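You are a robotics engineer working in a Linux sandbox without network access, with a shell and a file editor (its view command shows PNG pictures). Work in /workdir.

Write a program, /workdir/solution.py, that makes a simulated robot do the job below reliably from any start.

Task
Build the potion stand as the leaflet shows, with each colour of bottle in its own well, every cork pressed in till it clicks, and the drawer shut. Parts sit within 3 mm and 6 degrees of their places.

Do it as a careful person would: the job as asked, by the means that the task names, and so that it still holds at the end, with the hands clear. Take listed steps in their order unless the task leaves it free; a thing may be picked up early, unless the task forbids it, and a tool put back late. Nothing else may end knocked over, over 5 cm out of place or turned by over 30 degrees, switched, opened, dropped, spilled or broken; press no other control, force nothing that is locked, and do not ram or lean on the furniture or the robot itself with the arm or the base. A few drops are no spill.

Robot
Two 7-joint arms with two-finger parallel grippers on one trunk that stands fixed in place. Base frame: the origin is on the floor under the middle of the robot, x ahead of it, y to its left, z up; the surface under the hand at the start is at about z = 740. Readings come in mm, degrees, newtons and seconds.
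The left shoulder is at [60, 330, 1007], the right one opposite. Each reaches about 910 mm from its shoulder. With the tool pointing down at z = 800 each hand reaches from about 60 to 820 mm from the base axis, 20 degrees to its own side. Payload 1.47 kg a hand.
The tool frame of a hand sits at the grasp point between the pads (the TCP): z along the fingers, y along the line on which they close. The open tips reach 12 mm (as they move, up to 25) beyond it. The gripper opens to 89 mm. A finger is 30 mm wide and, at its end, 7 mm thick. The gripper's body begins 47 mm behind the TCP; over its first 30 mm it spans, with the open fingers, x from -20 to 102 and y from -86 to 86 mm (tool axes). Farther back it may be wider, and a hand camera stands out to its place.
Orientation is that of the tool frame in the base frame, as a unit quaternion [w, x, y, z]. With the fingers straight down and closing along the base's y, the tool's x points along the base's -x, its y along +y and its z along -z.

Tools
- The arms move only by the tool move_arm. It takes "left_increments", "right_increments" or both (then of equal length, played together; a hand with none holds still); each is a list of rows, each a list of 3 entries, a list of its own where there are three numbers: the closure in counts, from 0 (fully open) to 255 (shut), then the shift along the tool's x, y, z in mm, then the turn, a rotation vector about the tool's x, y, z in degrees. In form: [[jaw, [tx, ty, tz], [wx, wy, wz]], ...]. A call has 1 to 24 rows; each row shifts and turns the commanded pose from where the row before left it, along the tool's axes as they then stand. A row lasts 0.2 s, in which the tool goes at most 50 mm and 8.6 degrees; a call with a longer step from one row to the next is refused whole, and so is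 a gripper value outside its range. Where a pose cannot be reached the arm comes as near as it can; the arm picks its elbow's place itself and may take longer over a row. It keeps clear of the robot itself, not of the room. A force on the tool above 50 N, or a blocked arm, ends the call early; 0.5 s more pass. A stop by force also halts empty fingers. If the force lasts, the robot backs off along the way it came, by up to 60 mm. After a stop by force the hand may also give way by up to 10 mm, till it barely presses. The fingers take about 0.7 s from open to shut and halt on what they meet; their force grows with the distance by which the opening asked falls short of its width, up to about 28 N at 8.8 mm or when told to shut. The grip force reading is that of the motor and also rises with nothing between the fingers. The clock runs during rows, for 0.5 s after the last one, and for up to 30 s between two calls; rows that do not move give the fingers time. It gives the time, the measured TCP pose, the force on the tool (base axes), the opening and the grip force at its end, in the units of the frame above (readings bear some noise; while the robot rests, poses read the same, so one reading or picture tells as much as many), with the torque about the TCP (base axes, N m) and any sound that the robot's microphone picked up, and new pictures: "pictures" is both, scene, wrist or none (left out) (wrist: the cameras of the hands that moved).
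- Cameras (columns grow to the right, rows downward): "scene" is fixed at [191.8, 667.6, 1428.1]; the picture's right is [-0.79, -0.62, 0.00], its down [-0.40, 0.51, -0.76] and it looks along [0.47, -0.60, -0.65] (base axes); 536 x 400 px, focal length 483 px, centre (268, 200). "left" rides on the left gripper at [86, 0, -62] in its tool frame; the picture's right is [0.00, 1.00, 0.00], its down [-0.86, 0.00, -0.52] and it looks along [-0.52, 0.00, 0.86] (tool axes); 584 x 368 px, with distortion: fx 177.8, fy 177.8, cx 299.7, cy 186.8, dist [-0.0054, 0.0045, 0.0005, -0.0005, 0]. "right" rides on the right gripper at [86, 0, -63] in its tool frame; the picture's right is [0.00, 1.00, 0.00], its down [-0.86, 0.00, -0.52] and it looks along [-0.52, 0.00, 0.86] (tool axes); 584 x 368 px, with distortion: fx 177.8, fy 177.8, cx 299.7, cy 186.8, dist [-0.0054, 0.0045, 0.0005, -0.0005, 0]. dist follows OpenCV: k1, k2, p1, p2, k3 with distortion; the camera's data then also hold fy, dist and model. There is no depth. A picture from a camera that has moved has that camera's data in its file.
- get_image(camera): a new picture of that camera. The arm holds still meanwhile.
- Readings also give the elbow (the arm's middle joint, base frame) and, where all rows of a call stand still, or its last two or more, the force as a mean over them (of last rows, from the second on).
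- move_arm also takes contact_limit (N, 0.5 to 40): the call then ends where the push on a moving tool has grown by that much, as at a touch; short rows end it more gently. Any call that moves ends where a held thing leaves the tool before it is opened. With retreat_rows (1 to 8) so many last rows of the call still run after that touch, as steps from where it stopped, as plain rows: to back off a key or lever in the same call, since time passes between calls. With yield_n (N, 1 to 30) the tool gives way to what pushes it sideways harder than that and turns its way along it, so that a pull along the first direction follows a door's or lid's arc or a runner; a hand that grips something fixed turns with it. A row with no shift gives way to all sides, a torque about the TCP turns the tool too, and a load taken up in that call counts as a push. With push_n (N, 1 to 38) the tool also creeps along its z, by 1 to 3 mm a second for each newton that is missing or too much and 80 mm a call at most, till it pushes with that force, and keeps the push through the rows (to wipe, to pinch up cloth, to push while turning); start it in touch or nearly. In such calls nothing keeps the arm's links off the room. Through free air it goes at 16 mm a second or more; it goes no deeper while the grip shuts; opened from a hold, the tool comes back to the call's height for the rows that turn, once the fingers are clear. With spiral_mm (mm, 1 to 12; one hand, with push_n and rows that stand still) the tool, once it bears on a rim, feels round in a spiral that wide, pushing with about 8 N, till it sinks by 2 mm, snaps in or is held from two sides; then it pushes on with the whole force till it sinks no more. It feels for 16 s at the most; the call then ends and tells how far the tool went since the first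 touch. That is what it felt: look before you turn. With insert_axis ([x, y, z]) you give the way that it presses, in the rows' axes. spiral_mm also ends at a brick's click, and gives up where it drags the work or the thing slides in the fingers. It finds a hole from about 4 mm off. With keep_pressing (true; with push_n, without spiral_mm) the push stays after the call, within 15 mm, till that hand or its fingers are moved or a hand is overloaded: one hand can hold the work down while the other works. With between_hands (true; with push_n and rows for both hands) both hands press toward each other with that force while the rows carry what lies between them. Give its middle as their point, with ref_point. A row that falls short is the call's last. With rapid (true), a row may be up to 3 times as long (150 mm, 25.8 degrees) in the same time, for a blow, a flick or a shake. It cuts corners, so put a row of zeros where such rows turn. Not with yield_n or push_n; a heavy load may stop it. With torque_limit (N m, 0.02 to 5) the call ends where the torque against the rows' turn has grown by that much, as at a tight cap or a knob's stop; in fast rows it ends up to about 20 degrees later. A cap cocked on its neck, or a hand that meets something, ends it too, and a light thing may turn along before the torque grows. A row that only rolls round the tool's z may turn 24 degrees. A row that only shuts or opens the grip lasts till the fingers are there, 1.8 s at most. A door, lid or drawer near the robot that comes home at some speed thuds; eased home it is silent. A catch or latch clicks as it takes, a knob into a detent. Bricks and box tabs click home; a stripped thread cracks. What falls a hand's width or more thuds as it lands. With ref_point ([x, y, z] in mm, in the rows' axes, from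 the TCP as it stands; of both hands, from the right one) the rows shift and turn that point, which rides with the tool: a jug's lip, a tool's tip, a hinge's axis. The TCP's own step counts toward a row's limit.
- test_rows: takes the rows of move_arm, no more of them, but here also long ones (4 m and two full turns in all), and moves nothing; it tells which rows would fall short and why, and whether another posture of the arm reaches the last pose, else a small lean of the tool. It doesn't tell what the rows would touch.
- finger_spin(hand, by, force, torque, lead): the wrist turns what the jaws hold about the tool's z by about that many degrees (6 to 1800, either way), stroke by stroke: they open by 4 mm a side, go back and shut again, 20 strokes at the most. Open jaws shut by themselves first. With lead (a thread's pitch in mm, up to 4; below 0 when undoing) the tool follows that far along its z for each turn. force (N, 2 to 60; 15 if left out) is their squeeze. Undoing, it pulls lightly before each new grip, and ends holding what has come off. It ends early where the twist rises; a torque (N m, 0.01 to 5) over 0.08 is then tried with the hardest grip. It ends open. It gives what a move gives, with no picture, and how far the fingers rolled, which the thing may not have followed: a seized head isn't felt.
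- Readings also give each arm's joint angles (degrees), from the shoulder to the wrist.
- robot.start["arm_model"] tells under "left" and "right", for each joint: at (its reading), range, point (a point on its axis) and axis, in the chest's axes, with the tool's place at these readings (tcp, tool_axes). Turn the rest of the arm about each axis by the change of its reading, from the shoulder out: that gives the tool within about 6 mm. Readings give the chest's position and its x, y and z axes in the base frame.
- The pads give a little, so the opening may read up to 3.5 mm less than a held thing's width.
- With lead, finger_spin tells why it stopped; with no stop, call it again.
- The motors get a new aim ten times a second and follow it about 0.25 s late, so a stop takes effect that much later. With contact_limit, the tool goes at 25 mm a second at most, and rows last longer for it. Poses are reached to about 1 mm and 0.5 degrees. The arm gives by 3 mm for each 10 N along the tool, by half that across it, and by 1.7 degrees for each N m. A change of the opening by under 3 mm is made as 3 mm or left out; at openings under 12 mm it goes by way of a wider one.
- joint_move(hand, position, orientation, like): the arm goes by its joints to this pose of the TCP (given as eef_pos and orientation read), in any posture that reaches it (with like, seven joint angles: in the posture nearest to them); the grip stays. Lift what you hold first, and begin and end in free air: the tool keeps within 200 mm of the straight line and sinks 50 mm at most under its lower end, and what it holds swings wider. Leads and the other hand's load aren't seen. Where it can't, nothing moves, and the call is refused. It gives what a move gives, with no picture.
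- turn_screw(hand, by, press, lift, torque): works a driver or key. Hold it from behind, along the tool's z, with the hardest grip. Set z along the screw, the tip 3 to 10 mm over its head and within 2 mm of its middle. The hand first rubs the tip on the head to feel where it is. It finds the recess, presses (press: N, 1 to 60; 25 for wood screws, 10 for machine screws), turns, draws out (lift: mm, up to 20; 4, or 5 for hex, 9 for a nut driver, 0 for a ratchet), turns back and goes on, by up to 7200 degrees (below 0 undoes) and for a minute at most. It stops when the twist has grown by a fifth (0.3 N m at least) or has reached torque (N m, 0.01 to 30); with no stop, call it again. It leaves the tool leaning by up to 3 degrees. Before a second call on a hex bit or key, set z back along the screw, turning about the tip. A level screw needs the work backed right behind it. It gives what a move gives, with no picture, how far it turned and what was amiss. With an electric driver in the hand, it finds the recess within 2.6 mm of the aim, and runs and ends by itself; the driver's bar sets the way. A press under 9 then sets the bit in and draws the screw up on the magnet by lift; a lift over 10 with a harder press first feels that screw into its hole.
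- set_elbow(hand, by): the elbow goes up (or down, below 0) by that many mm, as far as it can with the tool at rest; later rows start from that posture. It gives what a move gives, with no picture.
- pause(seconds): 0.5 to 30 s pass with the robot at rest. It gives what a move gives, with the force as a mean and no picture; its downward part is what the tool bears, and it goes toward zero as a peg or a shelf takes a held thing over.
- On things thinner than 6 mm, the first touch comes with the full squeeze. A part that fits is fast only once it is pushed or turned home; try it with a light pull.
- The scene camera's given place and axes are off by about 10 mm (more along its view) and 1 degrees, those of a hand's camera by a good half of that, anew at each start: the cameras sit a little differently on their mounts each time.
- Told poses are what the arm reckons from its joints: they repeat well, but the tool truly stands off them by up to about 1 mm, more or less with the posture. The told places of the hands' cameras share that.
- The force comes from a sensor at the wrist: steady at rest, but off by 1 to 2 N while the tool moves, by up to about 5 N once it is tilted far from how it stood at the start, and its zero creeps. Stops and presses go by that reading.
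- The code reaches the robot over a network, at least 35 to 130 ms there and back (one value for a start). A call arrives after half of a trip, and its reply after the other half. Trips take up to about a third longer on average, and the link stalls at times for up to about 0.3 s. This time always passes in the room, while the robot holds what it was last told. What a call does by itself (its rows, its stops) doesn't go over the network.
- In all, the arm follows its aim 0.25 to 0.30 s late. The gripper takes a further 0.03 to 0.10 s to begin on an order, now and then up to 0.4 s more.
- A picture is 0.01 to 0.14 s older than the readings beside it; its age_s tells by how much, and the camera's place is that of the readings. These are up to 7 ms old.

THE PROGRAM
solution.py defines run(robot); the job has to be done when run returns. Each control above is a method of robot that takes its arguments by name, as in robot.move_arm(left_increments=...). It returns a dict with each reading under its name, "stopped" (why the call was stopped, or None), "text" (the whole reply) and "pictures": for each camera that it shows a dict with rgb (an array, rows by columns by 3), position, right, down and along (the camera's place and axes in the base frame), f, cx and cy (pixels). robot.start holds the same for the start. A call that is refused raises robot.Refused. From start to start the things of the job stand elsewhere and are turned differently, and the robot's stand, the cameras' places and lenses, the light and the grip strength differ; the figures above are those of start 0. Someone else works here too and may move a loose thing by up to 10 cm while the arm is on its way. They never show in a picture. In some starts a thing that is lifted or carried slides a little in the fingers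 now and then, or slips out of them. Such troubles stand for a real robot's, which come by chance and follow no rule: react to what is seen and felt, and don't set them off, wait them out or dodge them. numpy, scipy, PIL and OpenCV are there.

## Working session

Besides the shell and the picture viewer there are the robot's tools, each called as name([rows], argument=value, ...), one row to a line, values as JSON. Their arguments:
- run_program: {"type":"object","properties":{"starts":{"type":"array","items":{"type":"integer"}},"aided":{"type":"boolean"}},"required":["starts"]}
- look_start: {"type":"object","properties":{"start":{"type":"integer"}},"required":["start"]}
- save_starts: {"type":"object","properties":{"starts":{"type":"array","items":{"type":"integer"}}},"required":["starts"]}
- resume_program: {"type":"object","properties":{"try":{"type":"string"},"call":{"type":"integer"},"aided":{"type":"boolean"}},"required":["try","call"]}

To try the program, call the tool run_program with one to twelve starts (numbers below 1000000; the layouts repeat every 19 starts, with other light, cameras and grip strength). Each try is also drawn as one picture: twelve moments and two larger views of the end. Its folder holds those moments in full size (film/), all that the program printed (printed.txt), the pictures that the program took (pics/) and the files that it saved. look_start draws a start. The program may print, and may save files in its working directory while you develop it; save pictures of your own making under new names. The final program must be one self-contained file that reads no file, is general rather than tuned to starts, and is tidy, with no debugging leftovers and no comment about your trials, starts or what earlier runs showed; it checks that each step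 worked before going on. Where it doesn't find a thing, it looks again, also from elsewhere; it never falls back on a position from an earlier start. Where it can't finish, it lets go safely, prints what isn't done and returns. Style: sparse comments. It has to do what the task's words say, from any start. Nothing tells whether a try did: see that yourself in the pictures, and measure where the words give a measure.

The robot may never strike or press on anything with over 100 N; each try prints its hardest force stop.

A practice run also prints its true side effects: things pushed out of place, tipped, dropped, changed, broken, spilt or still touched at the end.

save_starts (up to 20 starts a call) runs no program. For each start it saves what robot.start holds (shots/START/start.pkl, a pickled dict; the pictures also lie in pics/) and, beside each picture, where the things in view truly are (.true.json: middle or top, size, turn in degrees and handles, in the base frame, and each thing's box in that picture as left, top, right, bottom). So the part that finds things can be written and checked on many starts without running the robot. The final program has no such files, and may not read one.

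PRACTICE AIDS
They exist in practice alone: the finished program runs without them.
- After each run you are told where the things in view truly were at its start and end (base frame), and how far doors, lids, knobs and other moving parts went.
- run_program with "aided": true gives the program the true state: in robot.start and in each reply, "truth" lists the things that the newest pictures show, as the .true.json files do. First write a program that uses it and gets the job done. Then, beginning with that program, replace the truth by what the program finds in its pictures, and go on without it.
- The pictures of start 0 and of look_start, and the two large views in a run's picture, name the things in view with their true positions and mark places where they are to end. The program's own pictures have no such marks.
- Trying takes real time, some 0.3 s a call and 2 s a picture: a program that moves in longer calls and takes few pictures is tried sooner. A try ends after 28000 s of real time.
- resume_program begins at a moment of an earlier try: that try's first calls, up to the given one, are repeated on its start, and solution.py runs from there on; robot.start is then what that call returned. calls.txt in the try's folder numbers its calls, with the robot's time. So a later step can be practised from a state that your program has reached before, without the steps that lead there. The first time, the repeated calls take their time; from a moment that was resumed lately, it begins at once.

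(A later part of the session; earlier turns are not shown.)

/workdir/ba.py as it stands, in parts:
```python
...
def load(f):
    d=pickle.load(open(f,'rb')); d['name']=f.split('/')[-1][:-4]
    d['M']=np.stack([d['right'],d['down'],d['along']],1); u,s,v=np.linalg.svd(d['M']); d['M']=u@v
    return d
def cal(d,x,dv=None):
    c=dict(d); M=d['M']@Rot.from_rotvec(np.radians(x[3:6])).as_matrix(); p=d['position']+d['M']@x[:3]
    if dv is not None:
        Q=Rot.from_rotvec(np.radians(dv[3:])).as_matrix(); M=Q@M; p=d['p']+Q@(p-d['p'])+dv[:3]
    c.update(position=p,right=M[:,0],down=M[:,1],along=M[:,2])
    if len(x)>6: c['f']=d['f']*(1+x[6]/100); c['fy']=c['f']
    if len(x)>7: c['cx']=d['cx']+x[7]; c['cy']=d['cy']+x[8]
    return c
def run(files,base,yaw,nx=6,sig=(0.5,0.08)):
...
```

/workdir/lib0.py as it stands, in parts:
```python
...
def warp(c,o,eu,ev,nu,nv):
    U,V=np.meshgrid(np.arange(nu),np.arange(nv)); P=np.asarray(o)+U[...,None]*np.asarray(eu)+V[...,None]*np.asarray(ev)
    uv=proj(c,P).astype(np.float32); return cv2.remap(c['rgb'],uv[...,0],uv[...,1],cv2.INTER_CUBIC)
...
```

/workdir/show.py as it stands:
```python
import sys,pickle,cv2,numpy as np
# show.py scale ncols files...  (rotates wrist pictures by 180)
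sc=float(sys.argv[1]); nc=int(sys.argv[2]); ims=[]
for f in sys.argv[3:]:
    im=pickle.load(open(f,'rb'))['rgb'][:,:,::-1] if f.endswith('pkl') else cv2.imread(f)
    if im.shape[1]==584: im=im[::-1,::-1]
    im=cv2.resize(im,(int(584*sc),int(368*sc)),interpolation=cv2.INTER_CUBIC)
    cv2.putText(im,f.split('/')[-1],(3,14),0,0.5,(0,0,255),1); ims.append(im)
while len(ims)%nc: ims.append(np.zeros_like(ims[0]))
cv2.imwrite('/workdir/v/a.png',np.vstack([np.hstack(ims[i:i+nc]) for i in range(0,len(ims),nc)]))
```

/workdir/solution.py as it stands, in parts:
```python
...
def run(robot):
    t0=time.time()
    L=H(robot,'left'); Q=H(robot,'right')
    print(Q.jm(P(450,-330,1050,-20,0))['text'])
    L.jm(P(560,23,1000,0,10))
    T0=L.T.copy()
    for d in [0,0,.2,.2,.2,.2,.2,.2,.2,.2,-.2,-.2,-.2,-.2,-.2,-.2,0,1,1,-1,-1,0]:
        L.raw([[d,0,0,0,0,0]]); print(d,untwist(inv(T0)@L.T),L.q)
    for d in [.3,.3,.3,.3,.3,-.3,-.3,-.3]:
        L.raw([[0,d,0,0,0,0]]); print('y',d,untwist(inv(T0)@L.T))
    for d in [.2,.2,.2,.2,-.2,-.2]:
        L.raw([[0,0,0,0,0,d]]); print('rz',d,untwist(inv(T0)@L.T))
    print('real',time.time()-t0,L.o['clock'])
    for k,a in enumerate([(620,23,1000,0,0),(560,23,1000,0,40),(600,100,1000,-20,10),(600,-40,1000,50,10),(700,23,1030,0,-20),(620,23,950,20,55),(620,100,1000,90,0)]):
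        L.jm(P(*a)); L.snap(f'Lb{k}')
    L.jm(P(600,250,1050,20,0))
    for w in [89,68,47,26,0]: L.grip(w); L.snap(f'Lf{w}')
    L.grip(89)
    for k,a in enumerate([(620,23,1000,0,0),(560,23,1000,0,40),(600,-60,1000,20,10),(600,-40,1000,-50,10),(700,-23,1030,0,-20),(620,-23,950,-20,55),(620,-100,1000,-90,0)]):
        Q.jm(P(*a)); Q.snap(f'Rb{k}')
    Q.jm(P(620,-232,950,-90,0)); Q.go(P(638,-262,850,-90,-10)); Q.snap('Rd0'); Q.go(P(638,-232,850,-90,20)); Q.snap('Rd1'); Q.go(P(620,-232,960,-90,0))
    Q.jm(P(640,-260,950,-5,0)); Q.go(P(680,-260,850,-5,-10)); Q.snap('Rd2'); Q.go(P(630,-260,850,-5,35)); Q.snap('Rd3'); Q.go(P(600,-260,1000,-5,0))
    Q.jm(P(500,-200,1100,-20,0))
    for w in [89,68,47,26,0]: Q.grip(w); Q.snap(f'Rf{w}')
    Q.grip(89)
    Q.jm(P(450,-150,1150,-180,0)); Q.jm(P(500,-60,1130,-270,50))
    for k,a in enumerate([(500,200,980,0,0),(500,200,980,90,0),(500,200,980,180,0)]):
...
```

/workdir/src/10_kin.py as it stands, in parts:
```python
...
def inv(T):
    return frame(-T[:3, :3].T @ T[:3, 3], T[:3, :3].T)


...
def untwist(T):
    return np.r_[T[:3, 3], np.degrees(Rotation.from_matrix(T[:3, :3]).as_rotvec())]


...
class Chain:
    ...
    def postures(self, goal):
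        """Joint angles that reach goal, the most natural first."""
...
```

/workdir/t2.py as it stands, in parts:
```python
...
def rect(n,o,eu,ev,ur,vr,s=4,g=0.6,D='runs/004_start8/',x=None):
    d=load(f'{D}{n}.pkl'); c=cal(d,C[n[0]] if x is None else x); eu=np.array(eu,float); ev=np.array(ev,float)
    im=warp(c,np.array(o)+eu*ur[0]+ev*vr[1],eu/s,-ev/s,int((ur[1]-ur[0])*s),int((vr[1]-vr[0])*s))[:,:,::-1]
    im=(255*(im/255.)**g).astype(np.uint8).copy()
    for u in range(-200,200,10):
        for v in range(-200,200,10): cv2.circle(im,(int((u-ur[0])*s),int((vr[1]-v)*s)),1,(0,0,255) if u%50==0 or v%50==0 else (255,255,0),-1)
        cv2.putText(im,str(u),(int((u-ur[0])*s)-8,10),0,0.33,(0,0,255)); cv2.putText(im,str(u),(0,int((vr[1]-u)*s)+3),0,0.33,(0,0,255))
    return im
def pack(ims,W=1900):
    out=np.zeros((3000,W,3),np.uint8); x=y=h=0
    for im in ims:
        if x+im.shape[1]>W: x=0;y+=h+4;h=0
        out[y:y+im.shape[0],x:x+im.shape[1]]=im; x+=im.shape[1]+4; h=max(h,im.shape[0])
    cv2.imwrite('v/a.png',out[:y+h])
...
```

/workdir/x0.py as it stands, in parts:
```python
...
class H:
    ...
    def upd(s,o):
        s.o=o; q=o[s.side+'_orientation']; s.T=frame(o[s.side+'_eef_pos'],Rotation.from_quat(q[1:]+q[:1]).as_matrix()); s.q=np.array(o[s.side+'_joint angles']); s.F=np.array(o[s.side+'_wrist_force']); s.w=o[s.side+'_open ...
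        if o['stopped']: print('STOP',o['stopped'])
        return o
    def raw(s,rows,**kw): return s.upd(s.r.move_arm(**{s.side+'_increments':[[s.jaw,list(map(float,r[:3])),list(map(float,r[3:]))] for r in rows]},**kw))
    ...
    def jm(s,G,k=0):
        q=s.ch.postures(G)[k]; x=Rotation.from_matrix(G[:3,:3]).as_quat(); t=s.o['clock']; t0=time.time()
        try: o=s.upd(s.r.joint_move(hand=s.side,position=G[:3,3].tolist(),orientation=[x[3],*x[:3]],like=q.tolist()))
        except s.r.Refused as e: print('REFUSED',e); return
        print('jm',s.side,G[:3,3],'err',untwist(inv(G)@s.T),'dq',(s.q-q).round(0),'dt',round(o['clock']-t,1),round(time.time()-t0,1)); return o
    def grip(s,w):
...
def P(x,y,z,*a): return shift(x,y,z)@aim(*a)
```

run_program(starts=[4])

```text
start 4: the program crashed; ended at 45 s after 46 calls; force stops 0; side effects: none; picture: runs/005_start4/film.png
truly, at the start (base frame, mm): potion stand base middle [632.0, 23.0, 757.0], turned -90.0 degrees; stepped side middle [662.0, 158.0, 830.0], turned 0.0 degrees; stepped side middle [663.0, -112.0, 830.0], turned 0.0 degrees; three-well shelf middle [488.0, -237.0, 760.0], turned -90.0 degrees; two-well shelf middle [563.0, -237.0, 760.0], turned -90.0 degrees; potions sign middle [713.0, -232.0, 766.0], turned -90.0 degrees; herb drawer middle [638.0, -232.0, 762.0], turned -90.0 degrees; potion bottle middle [438.0, 343.0, 769.0], turned -179.0 degrees; potion bottle middle [720.0, 216.0, 769.0], turned -12.0 degrees; potion bottle middle [570.0, 416.0, 751.0], turned 176.0 degrees; potion bottle middle [449.0, 185.0, 769.0], turned -175.0 degrees; potion bottle middle [557.0, 145.0, 769.0], turned 36.0 degrees; cork middle [505.0, 357.0, 753.0], turned -61.0 degrees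; cork middle [438.0, 147.0, 753.0], turned -66.0 degrees; cork middle [700.0, 404.0, 747.0], turned 59.0 degrees; cork middle [492.0, 236.0, 753.0], turned -17.0 degrees
truly, at the end (base frame, mm): potion stand base middle [632.0, 23.0, 757.0], turned -90.0 degrees; stepped side middle [662.0, 158.0, 830.0], turned 0.0 degrees; stepped side middle [663.0, -112.0, 830.0], turned 0.0 degrees; three-well shelf middle [488.0, -237.0, 760.0], turned -90.0 degrees; two-well shelf middle [563.0, -237.0, 760.0], turned -90.0 degrees; potions sign middle [713.0, -232.0, 766.0], turned -90.0 degrees; herb drawer middle [638.0, -232.0, 762.0], turned -90.0 degrees; potion bottle middle [438.0, 343.0, 769.0], turned -179.0 degrees; potion bottle middle [720.0, 216.0, 769.0], turned -12.0 degrees; potion bottle middle [570.0, 416.0, 751.0], turned 176.0 degrees; potion bottle middle [449.0, 185.0, 769.0], turned -175.0 degrees; potion bottle middle [557.0, 145.0, 769.0], turned 36.0 degrees; cork middle [505.0, 357.0, 753.0], turned -61.0 degrees; cork middle [438.0, 147.0, 753.0], turned -66.0 degrees; cork middle [700.0, 404.0, 747.0], turned 59.0 degrees; cork middle [492.0, 236.0, 753.0], turned -17.0 degrees
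   95.1   -5.9   61.7 -144.1]
-0.2 [ 0.76  0.9  -0.94  0.32 -0.34 -0.26] [  34.2   14.9   -0.8   95.1   -5.9   61.7 -144.1]
-0.2 [ 0.76  0.9  -0.94  0.32 -0.34 -0.26] [  34.2   14.9   -0.8   95.1   -5.9   61.7 -144.1]
-0.2 [ 0.76  0.9  -0.94  0.32 -0.34 -0.26] [  34.2   14.9   -0.8   95.1   -5.9   61.7 -144.1]
-0.2 [ 0.76  0.9  -0.94  0.32 -0.34 -0.26] [  34.2   14.9   -0.8   95.1   -5.9   61.7 -144.1]
0 [ 0.76  0.9  -0.94  0.32 -0.34 -0.26] [  34.2   14.9   -0.8   95.1   -5.9   61.7 -144.1]
1 [ 0.76  0.9  -0.94  0.32 -0.34 -0.26] [  34.2   14.9   -0.8   95.1   -5.9   61.7 -144.1]
1 [ 2.12  1.   -1.27  0.32 -0.34 -0.26] [  34.2   14.6   -0.7   95.5   -5.9   61.6 -144. ]
-1 [ 0.68  1.1  -0.82  0.32 -0.23 -0.26] [  34.1   14.9   -0.7   95.1   -5.9   61.7 -144.1]
-1 [-0.03  1.6  -0.8   0.32 -0.34 -0.26] [  34.1   15.    -0.8   95.    -5.9   61.7 -144.3]
0 [-0.01  1.5  -0.7   0.32 -0.34 -0.26] [  34.1   15.    -0.8   95.    -5.9   61.7 -144.2]
y 0.3 [ 0.07  1.5  -0.82  0.32 -0.34 -0.26]
y 0.3 [ 0.07  1.5  -0.82  0.32 -0.34 -0.26]
y 0.3 [ 0.07  1.5  -0.82  0.32 -0.34 -0.26]
y 0.3 [ 0.07  1.5  -0.82  0.32 -0.34 -0.26]
y 0.3 [ 0.65  2.5  -1.01  0.32 -0.34 -0.26]
y -0.3 [ 0.75  2.4  -1.03  0.32 -0.34 -0.26]
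y -0.3 [-0.03  1.4  -0.8   0.32 -0.34 -0.26]
y -0.3 [-0.03  1.4  -0.8   0.32 -0.34 -0.26]
rz 0.2 [-0.13  1.4  -0.78  0.32 -0.34 -0.26]
rz 0.2 [-0.13  1.5  -0.78  0.36 -0.34  0.2 ]
rz 0.2 [-0.13  1.5  -0.78  0.36 -0.34  0.2 ]
rz 0.2 [-0.13  1.5  -0.78  0.36 -0.34  0.2 ]
rz -0.2 [-0.13  1.5  -0.78  0.36 -0.34  0.2 ]
rz -0.2 [-0.13  1.5  -0.78  0.36 -0.34  0.2 ]
real 21.316635370254517 36.1
jm left [ 620.   23. 1000.] err [-0.5   0.2   0.2  -0.23  0.11 -0.11] dq [-0.  0. -0. -1. -0.  0.  0.] dt 1.6 0.9
jm left [ 560.   23. 1000.] err [ 0.18 -0.7  -0.41 -0.11 -0.13  0.04] dq [ 0.  0.  0. -0. -0.  0.  0.] dt 2.4 1.3
jm left [ 600.  100. 1000.] err [-0.07  0.54 -0.29  0.07 -0.04 -0.23] dq [ 0.  0. -0. -0.  0.  0.  0.] dt 2.2 1.2
jm left [ 600.  -40. 1000.] err [ 1.2  -0.11 -0.21 -0.02 -0.26  0.01] dq [-0.  0.  1. -0. -1.  0.  0.] dt 2.6 1.6
Traceback (most recent call last):
  File "solution.py", line 16, in run
    L.jm(P(*a)); L.snap(f'Lb{k}')
    ~~~~^^^^^^^
  File "<string>", line 18, in jm
IndexError: index 0 is out of bounds for axis 0 with size 0
```

```bash
cd /workdir; cut -c1-170 runs/005_start4/printed.txt | head -75
```

```text
jm right [ 450. -330. 1050.] err [ 0.09 -0.03  0.   -0.13 -0.09 -0.3 ] dq [-0. -0. -0.  0.  0. -0. -0.] dt 1.9 1.1
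clock: 1.9
left_eef_pos: [437.1, 250.9, 1091.7]
left_orientation: [0.0, 0.001, 1.0, 0.0]
left_wrist_force: [0.0, 0.0, 0.1]
left_wrist_torque: [-0.01, 0.0, -0.01]
left_opening: 88.7
left_grasp_force: 0.1
left_joint angles: [62.6, -24.9, -39.8, 114.1, -15.7, 85.7, -153.3]
left_elbow: [49.9, 423.0, 1290.1]
right_eef_pos: [449.9, -330.0, 1050.0]
right_orientation: [0.001, 0.171, 0.985, 0.001]
right_wrist_force: [0.0, 0.0, -0.2]
right_wrist_torque: [-0.01, 0.0, 0.0]
right_opening: 88.7
right_grasp_force: 0.1
right_joint angles: [-0.1, -17.4, 0.0, 121.1, 0.1, 76.2, -160.4]
right_elbow: [21.9, -330.0, 1301.7]
chest position: [0.3, -0.0, 1007.0]
chest axes: [[1.0, -0.0001, 0.0], [0.0001, 1.0, 0.0], [0.0, 0.0, 1.0]]
jm left [ 560.   23. 1000.] err [ 0.35 -0.9   0.85 -0.21  0.36  0.25] dq [ 1.  0. -1. -1.  0.  1. -0.] dt 3.6 1.0
0 [-0.74  0.81 -0.78  0.32 -0.34 -0.26] [  34.1   15.2   -0.8   94.8   -5.9   61.8 -144.2]
0 [-0.74  0.81 -0.78  0.32 -0.34 -0.26] [  34.1   15.2   -0.8   94.7   -5.9   61.8 -144.2]
0.2 [-0.74  0.81 -0.78  0.32 -0.34 -0.26] [  34.1   15.2   -0.8   94.7   -5.9   61.8 -144.2]
0.2 [-0.74  0.81 -0.78  0.32 -0.34 -0.26] [  34.1   15.2   -0.8   94.7   -5.9   61.8 -144.2]
0.2 [ 0.97  0.8  -0.87  0.32 -0.34 -0.26] [  34.2   14.9   -0.8   95.1   -5.9   61.7 -144.1]
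0.2 [ 0.76  0.9  -0.94  0.32 -0.34 -0.26] [  34.2   14.9   -0.8   95.1   -5.9   61.7 -144.1]
0.2 [ 0.76  0.9  -0.94  0.32 -0.34 -0.26] [  34.2   14.9   -0.8   95.1   -5.9   61.7 -144.1]
0.2 [ 0.76  0.9  -0.94  0.32 -0.34 -0.26] [  34.2   14.9   -0.8   95.1   -5.9   61.7 -144.1]
0.2 [ 0.76  0.9  -0.94  0.32 -0.34 -0.26] [  34.2   14.9   -0.8   95.1   -5.9   61.7 -144.1]
0.2 [ 0.76  0.9  -0.94  0.32 -0.34 -0.26] [  34.2   14.9   -0.8   95.1   -5.9   61.7 -144.1]
-0.2 [ 0.76  0.9  -0.94  0.32 -0.34 -0.26] [  34.2   14.9   -0.8   95.1   -5.9   61.7 -144.1]
-0.2 [ 0.76  0.9  -0.94  0.32 -0.34 -0.26] [  34.2   14.9   -0.8   95.1   -5.9   61.7 -144.1]
-0.2 [ 0.76  0.9  -0.94  0.32 -0.34 -0.26] [  34.2   14.9   -0.8   95.1   -5.9   61.7 -144.1]
-0.2 [ 0.76  0.9  -0.94  0.32 -0.34 -0.26] [  34.2   14.9   -0.8   95.1   -5.9   61.7 -144.1]
-0.2 [ 0.76  0.9  -0.94  0.32 -0.34 -0.26] [  34.2   14.9   -0.8   95.1   -5.9   61.7 -144.1]
-0.2 [ 0.76  0.9  -0.94  0.32 -0.34 -0.26] [  34.2   14.9   -0.8   95.1   -5.9   61.7 -144.1]
0 [ 0.76  0.9  -0.94  0.32 -0.34 -0.26] [  34.2   14.9   -0.8   95.1   -5.9   61.7 -144.1]
1 [ 0.76  0.9  -0.94  0.32 -0.34 -0.26] [  34.2   14.9   -0.8   95.1   -5.9   61.7 -144.1]
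1 [ 2.12  1.   -1.27  0.32 -0.34 -0.26] [  34.2   14.6   -0.7   95.5   -5.9   61.6 -144. ]
-1 [ 0.68  1.1  -0.82  0.32 -0.23 -0.26] [  34.1   14.9   -0.7   95.1   -5.9   61.7 -144.1]
-1 [-0.03  1.6  -0.8   0.32 -0.34 -0.26] [  34.1   15.    -0.8   95.    -5.9   61.7 -144.3]
0 [-0.01  1.5  -0.7   0.32 -0.34 -0.26] [  34.1   15.    -0.8   95.    -5.9   61.7 -144.2]
y 0.3 [ 0.07  1.5  -0.82  0.32 -0.34 -0.26]
y 0.3 [ 0.07  1.5  -0.82  0.32 -0.34 -0.26]
y 0.3 [ 0.07  1.5  -0.82  0.32 -0.34 -0.26]
y 0.3 [ 0.07  1.5  -0.82  0.32 -0.34 -0.26]
y 0.3 [ 0.65  2.5  -1.01  0.32 -0.34 -0.26]
y -0.3 [ 0.75  2.4  -1.03  0.32 -0.34 -0.26]
y -0.3 [-0.03  1.4  -0.8   0.32 -0.34 -0.26]
y -0.3 [-0.03  1.4  -0.8   0.32 -0.34 -0.26]
rz 0.2 [-0.13  1.4  -0.78  0.32 -0.34 -0.26]
rz 0.2 [-0.13  1.5  -0.78  0.36 -0.34  0.2 ]
rz 0.2 [-0.13  1.5  -0.78  0.36 -0.34  0.2 ]
rz 0.2 [-0.13  1.5  -0.78  0.36 -0.34  0.2 ]
rz -0.2 [-0.13  1.5  -0.78  0.36 -0.34  0.2 ]
rz -0.2 [-0.13  1.5  -0.78  0.36 -0.34  0.2 ]
real 21.316635370254517 36.1
jm left [ 620.   23. 1000.] err [-0.5   0.2   0.2  -0.23  0.11 -0.11] dq [-0.  0. -0. -1. -0.  0.  0.] dt 1.6 0.9
jm left [ 560.   23. 1000.] err [ 0.18 -0.7  -0.41 -0.11 -0.13  0.04] dq [ 0.  0.  0. -0. -0.  0.  0.] dt 2.4 1.3
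jm left [ 600.  100. 1000.] err [-0.07  0.54 -0.29  0.07 -0.04 -0.23] dq [ 0.  0. -0. -0.  0.  0.  0.] dt 2.2 1.2
jm left [ 600.  -40. 1000.] err [ 1.2  -0.11 -0.21 -0.02 -0.26  0.01] dq [-0.  0.  1. -0. -1.  0.  0.] dt 2.6 1.6
Traceback (most recent call last):
  File "solution.py", line 16, in run
    L.jm(P(*a)); L.snap(f'Lb{k}')
    ~~~~^^^^^^^
  File "<string>", line 18, in jm
IndexError: index 0 is out of bounds for axis 0 with size 0
```

```bash
cd /workdir; python - <<'E'
s=open('solution.py').read()
a=s.index("    T0=L.T.copy()"); b=s.index("    print('real'")
s=s[:a]+'''    T0=P(560,23,1000,0,10); c=np.zeros(6)
    def mv(rows,**kw):
        nonlocal c
        L.raw(rows,**kw); c=c+np.sum(rows,0); return untwist(inv(T0)@L.T)-c
    Z=lambda z,x=0,y=0:[x,y,z,0,0,0]
    for name,rows,kw in [('4x1',[Z(4)],{}),('1x4',[Z(1)]*4,{}),('2x2+0',[Z(2)]*2+[Z(0)],{}),('cl',[Z(2)]*2,dict(contact_limit=10)),('.5x8',[Z(.5)]*8,{})]:
        for k in range(4):
            a=mv([Z(-4,.15,.1)]); print(name,a[:3],mv(rows,**kw))
    print(L.upd(robot.pause(seconds=1)) and untwist(inv(T0)@L.T)-c)
'''+s[b:]
s=s.replace("(700,23,1030,0,-20)","(620,23,1030,0,-12)").replace("(700,-23,1030,0,-20)","(620,-23,1030,0,-12)").replace("print(Q.jm(P(450,-330,1050,-20,0))['text'])","Q.jm(P(450,-330,1050,-20,0))")
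open('solution.py','w').write(s)
s=open('x0.py').read()
s=s.replace("q=s.ch.postures(G)[k];","q=s.ch.postures(G)\n        if not len(q): print('NO IK',G[:3,3]); return\n        q=q[k];").replace("print('jm',s.side","(np.abs(s.q-q).max()>3) and print('jm',s.side")
open('x0.py','w').write(s)
E
```

```text
(no output)
```

run_program(starts=[4])

```text
start 4: the program ran to its end; ended at 156 s after 132 calls; force stops 0; side effects: shelf kit side0 is still touched; picture: runs/006_start4/film.png
truly, at the start (base frame, mm): potion stand base middle [632.0, 23.0, 757.0], turned -90.0 degrees; stepped side middle [662.0, 158.0, 830.0], turned 0.0 degrees; stepped side middle [663.0, -112.0, 830.0], turned 0.0 degrees; three-well shelf middle [488.0, -237.0, 760.0], turned -90.0 degrees; two-well shelf middle [563.0, -237.0, 760.0], turned -90.0 degrees; potions sign middle [713.0, -232.0, 766.0], turned -90.0 degrees; herb drawer middle [638.0, -232.0, 762.0], turned -90.0 degrees; potion bottle middle [438.0, 343.0, 769.0], turned -179.0 degrees; potion bottle middle [720.0, 216.0, 769.0], turned -12.0 degrees; potion bottle middle [570.0, 416.0, 751.0], turned 176.0 degrees; potion bottle middle [449.0, 185.0, 769.0], turned -175.0 degrees; potion bottle middle [557.0, 145.0, 769.0], turned 36.0 degrees; cork middle [505.0, 357.0, 753.0], turned -61.0 degrees; cork middle [438.0, 147.0, 753.0], turned -66.0 degrees; cork middle [700.0, 404.0, 747.0], turned 59.0 degrees; cork middle [492.0, 236.0, 753.0], turned -17.0 degrees
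truly, at the end (base frame, mm): potion stand base middle [632.0, 23.0, 757.0], turned -90.0 degrees; stepped side middle [602.0, 157.0, 920.0], turned 0.0 degrees; stepped side middle [663.0, -112.0, 830.0], turned 0.0 degrees; three-well shelf middle [488.0, -237.0, 760.0], turned -90.0 degrees; two-well shelf middle [563.0, -237.0, 760.0], turned -90.0 degrees; potions sign middle [713.0, -232.0, 766.0], turned -90.0 degrees; herb drawer middle [638.0, -232.0, 762.0], turned -90.0 degrees; potion bottle middle [438.0, 343.0, 769.0], turned -179.0 degrees; potion bottle middle [720.0, 216.0, 769.0], turned -12.0 degrees; potion bottle middle [570.0, 416.0, 751.0], turned 176.0 degrees; potion bottle middle [449.0, 186.0, 769.0], turned -175.0 degrees; potion bottle middle [557.0, 145.0, 769.0], turned 36.0 degrees; cork middle [505.0, 357.0, 754.0], turned -61.0 degrees; cork middle [437.0, 147.0, 753.0], turned -77.0 degrees; cork middle [700.0, 404.0, 747.0], turned 59.0 degrees; cork middle [492.0, 236.0, 754.0], turned -17.0 degrees
.02  0.12]
cl [-1.05 -0.1   0.16] [-0.32 -0.3   0.3  -0.1   0.02  0.12]
cl [-0.99 -0.3   0.22] [-0.26 -0.2   0.36 -0.1   0.02  0.12]
cl [-1.04 -0.2   0.21] [-0.27 -0.4   0.54 -0.1   0.02  0.12]
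.5x8 [-0.4   0.6   0.07] [-0.44 -0.4   0.44 -0.1   0.02  0.12]
.5x8 [-0.66  0.5   0.59] [-0.66 -0.2   0.05 -0.1   0.02  0.12]
.5x8 [-0.68  0.1   0.17] [-0.65 -0.3  -0.19 -0.1   0.02  0.12]
.5x8 [-0.82  0.2   0.26] [-0.61 -0.8   0.29 -0.1   0.02  0.12]
[-0.63 -0.7   0.19 -0.1   0.02  0.12]
real 31.21637463569641 53.7
NO IK [ 620.   23. 1030.]
jm left [ 600.  250. 1050.] err [ 0.15  0.48  0.5  -0.09 -0.13  0.08] dq [-3. -0.  4.  0. -1. -0.  0.] dt 2.7 1.4
NO IK [ 620.  -23. 1030.]
jm right [ 640. -260.  950.] err [-0.09  0.11 -0.1   0.11 -0.12  0.16] dq [-3.  0.  3.  0. -1. -0.  1.] dt 2.6 1.3
jm right [ 500. -200. 1100.] err [ 0.56 -0.21  0.3  -0.23  0.04  0.17] dq [-5. -0.  5.  0.  0. -0. -0.] dt 1.6 0.8
jm right [ 500.  -60. 1130.] err [ 0.56 -0.1  -0.05 -0.22  0.06  0.1 ] dq [ 6.  0. -5. -0. -1. -0.  0.] dt 2.2 1.1
jm left [500. 200. 980.] err [ 0.3   0.6   0.2  -0.11  0.   -0.23] dq [-8.  0.  8.  0.  0.  0. -0.] dt 50.1 0.9
jm left [500. 200. 980.] err [-0.7  -0.1   0.1  -0.16  0.    0.16] dq [-10.   0.   9.  -0.   1.   0.  -1.] dt 2.8 1.3
jm left [500. 200. 980.] err [ 0.2  -0.4   0.   -0.23  0.    0.11] dq [-11.   0.  11.  -0.   1.  -0.  -1.] dt 2.8 1.4
jm left [500. 200. 980.] err [-0.3  -0.2  -0.2  -0.16  0.    0.16] dq [-9.  0.  9. -0.  1.  0. -0.] dt 2.7 1.4
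jm left [500. 200. 980.] err [-0.1   0.5  -0.2  -0.11  0.    0.23] dq [-7.  0.  7. -0.  0.  0. -0.] dt 2.8 1.4
clock: 145.7
left_eef_pos: [658.0, 158.0, 831.1]
left_orientation: [0.218, 0.002, 0.976, -0.003]
left_wrist_force: [0.3, -1.9, -0.1]
left_mean force: [0.23, -0.9, -0.03]
left_wrist_torque: [-0.2, 0.02, 0.1]
left_opening: 5.9
left_grasp_force: 26.7
left_joint angles: [17.3, 26.8, -1.5, 114.1, -21.9, 15.8, -144.1]
left_elbow: [231.1, 278.1, 1245.0]
right_eef_pos: [499.8, -60.2, 1129.8]
right_orientation: [-0.297, 0.642, -0.64, -0.299]
right_wrist_force: [-0.2, 0.0, 0.5]
right_mean force: [-0.17, -0.02, 0.42]
right_wrist_torque: [-0.05, -0.01, -0.03]
right_opening: 88.7
right_grasp_force: 0.0
right_joint angles: [18.7, -5.7, -5.5, 110.3, 51.6, 70.7, 86.9]
right_elbow: [83.1, -327.2, 1304.0]
left joints allow a turn about the tool's z of: [50.0, -360.0]
chest position: [0.3, -0.0, 1007.0]
chest axes: [[1.0, 0.0, 0.0], [0.0, 1.0, 0.0], [0.0, 0.0, 1.0]]
[ 0.   0.3 -0.4]
real 107.57343888282776 149.4
```

```bash
cd /workdir; head -20 runs/006_start4/printed.txt
python - <<'E'
from ba import *
import io,contextlib
D='runs/006_start4/'; out={}
for h in 'LR':
    f=io.StringIO()
    with contextlib.redirect_stdout(f): out[h],_,fr=run(sorted(glob.glob(D+h+'b*.pkl')),[632,23],0)
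    print(f.getvalue().split('\n')[3],fr[0])
pickle.dump(out,open('cal4.pkl','wb'))
E
python show.py 1.1 3 runs/006_start4/{Rd0,Rd1,Rd2,Rd3,Ls0,Ls2,Rs0,Rs1,Rg0}.pkl
```

```text
4x1 [ 0.46 -0.1   0.54] [-0.14  0.4   0.61 -0.1   0.13  0.12]
4x1 [-0.15 -0.    0.22] [ 0.49  0.3  -0.14 -0.22  0.13  0.13]
4x1 [-0.04  0.   -0.03] [ 0.06 -0.4   0.01 -0.1   0.02  0.12]
4x1 [-0.24  0.2   0.28] [ 0.59 -0.3   0.4  -0.22  0.13  0.13]
1x4 [-0.62 -0.3   0.12] [ 0.1  -0.1  -0.35 -0.22  0.13  0.13]
1x4 [-0.16  0.3   0.11] [-0.66  0.2   0.77 -0.22  0.13  0.13]
1x4 [-0.05  0.2  -0.14] [-0.47  0.2   0.41 -0.1   0.02  0.12]
1x4 [ 0.21 -0.1  -0.11] [-0.6   0.1   0.5  -0.22  0.13  0.13]
2x2+0 [ 0.12 -0.   -0.32] [-0.74 -0.   -0.01 -0.1   0.02  0.12]
2x2+0 [-0.1 -0.1  0.4] [-0.35  0.5   0.2  -0.1   0.13  0.12]
2x2+0 [ 0.01 -0.3   0.76] [-0.06  0.   -0.18 -0.22  0.13  0.13]
2x2+0 [-0.78 -0.    0.57] [ 0.12  0.1  -0.03 -0.22  0.13  0.13]
cl [-0.79 -0.1   0.24] [-0.32 -0.4   0.02 -0.1   0.02  0.12]
cl [-1.05 -0.1   0.16] [-0.32 -0.3   0.3  -0.1   0.02  0.12]
cl [-0.99 -0.3   0.22] [-0.26 -0.2   0.36 -0.1   0.02  0.12]
cl [-1.04 -0.2   0.21] [-0.27 -0.4   0.54 -0.1   0.02  0.12]
.5x8 [-0.4   0.6   0.07] [-0.44 -0.4   0.44 -0.1   0.02  0.12]
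.5x8 [-0.66  0.5   0.59] [-0.66 -0.2   0.05 -0.1   0.02  0.12]
.5x8 [-0.68  0.1   0.17] [-0.65 -0.3  -0.19 -0.1   0.02  0.12]
.5x8 [-0.82  0.2   0.26] [-0.61 -0.8   0.29 -0.1   0.02  0.12]
3 218 1156 med 0.029 x [-3.13 -1.09 -9.31 -0.81 -0.05  0.09] [-3.73 -0.21  0.19] [ 903.90824789  233.         1011.58507627]
3 220 1103 med 0.03 x [-1.6   5.52  7.85 -0.03  0.12  0.05] [-1.68 -0.12 -0.19] [ 906.008525    233.         1010.37244515]
```

View /workdir/v/a.png

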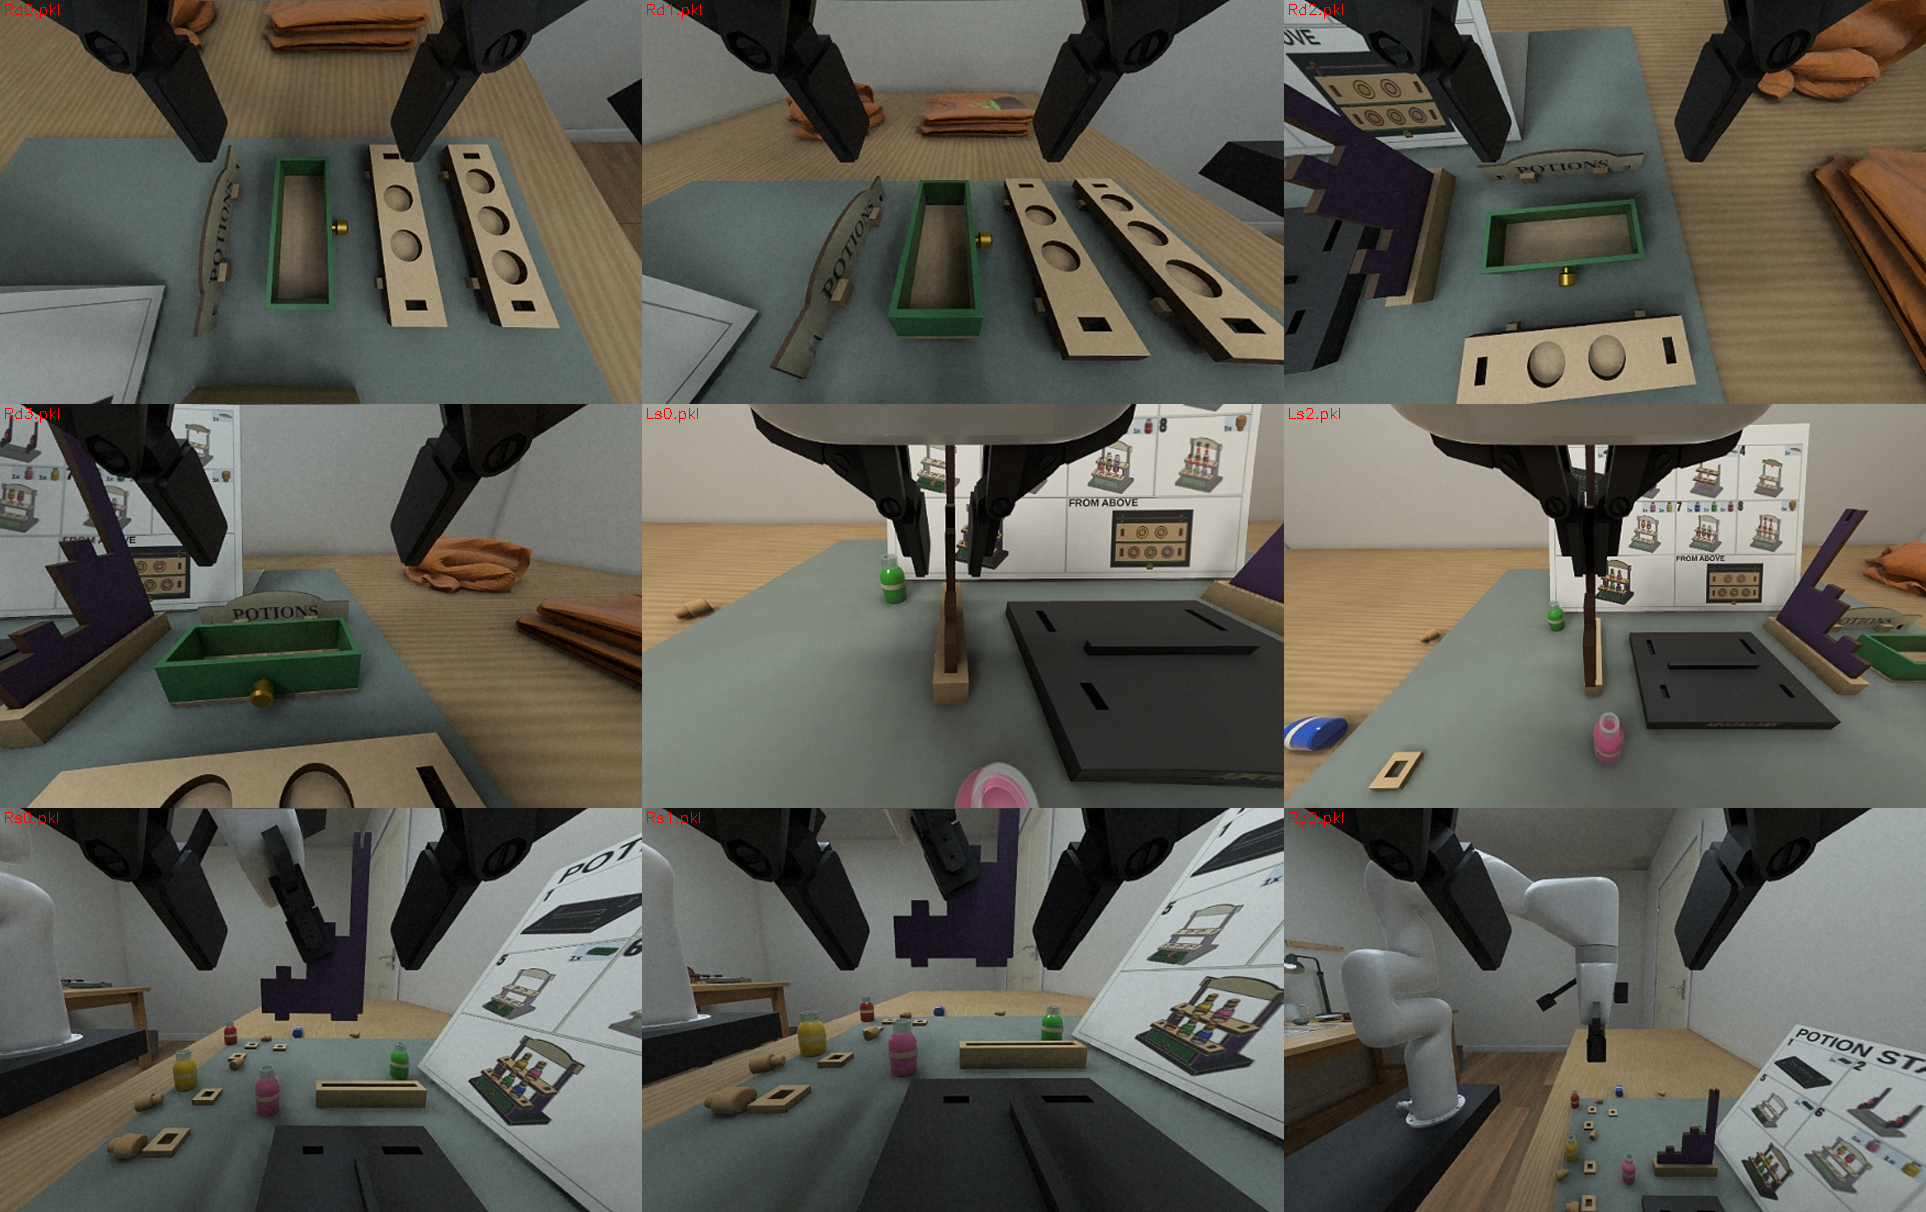

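```bash
cd /workdir; cat > t4.py <<'E'
from t2 import *
C4=pickle.load(open('cal4.pkl','rb')); D='runs/006_start4/'
r=lambda n,*a,**k: rect(n,*a,D=D,x=C4[n[0]],**k)
X,Y,Z=np.eye(3)
def big(n):
    d=load(D+n+'.pkl'); c=cal(d,C4['R']); p=np.array(d['o']['left_eef_pos']); s=1.25
    im=warp(c,p+[-190,0,360],X/s,-Z/s,int(320*s),int(400*s))[:,:,::-1]; im=(255*(im/255.)**.7).astype(np.uint8).copy()
    for u in range(-180,130,20):
        for v in range(-40,360,20): cv2.circle(im,(int((u+190)*s),int((360-v)*s)),1,(0,0,255) if u%100==0 or v%100==0 else (255,255,0),-1)
    return im
pack([r('Rs1',[602,154.3,836],X,Z,(-58,58),(-8,100),6,.5),r('Rd0',[638,-232,778],-Y,X,(-68,68),(-40,40),4.5,.7),r('Rd3',[614,-232,746],-Y,Z,(-68,68),(-8,40),4,.7),
 big('Rg0'),big('Rg1'),big('Rg2'),big('Rg3')])
E
python t4.py
```

```text
Traceback (most recent call last):
  File "/workdir/t4.py", line 12, in <module>
    big('Rg0'),big('Rg1'),big('Rg2'),big('Rg3')])
    ~~~^^^^^^^
  File "/workdir/t4.py", line 6, in big
    d=load(D+n+'.pkl'); c=cal(d,C4['R']); p=np.array(d['o']['left_eef_pos']); s=1.25
                                                     ~~~~~~^^^^^^^^^^^^^^^^
KeyError: 'left_eef_pos'
```

View /workdir/v/a.png

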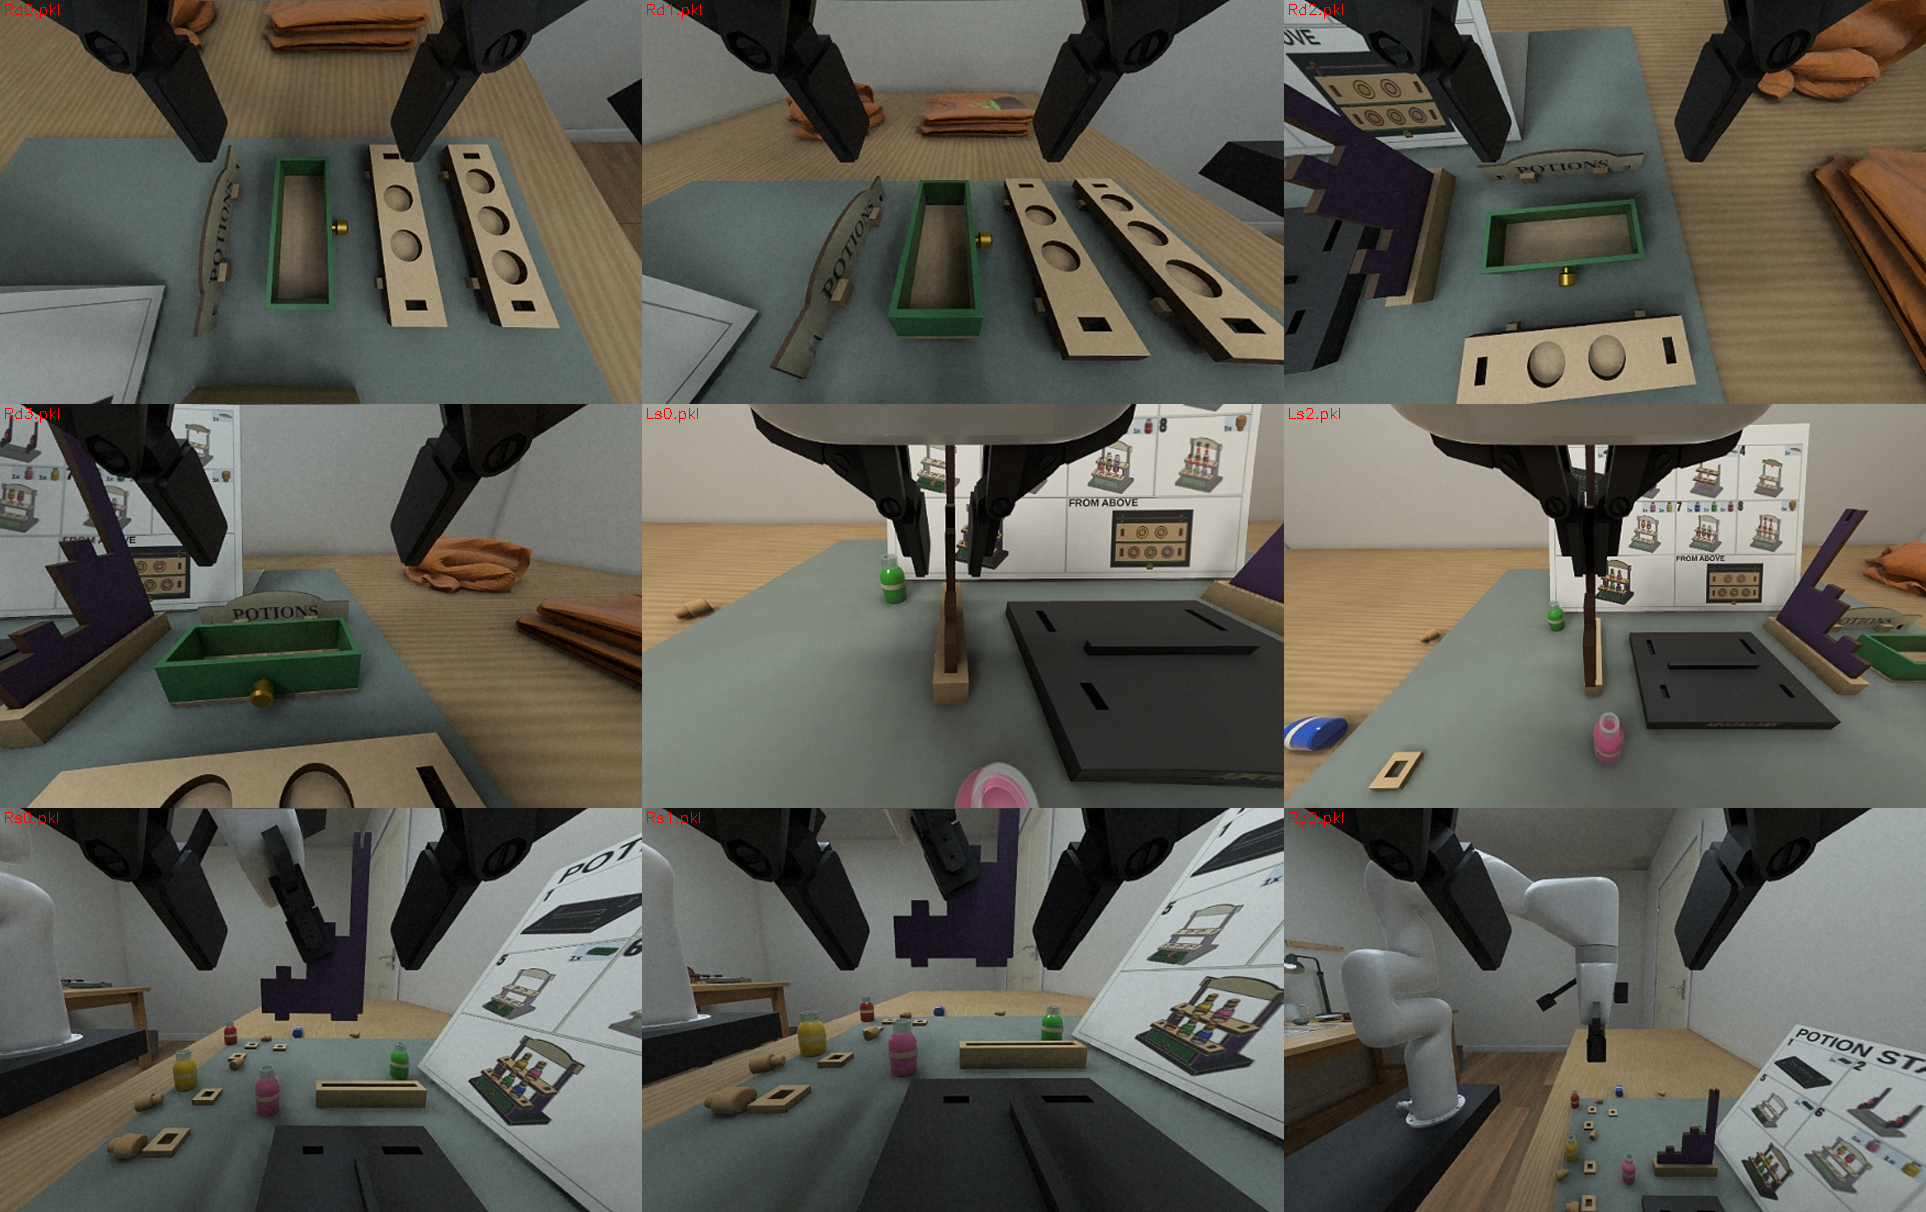

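```bash
cd /workdir; rm v/a.png; sed -i "s/p=np.array(d\['o'\]\['left_eef_pos'\])/p=np.array([500,200,980.])/" t4.py; python t4.py
```

```text
(no output)
```

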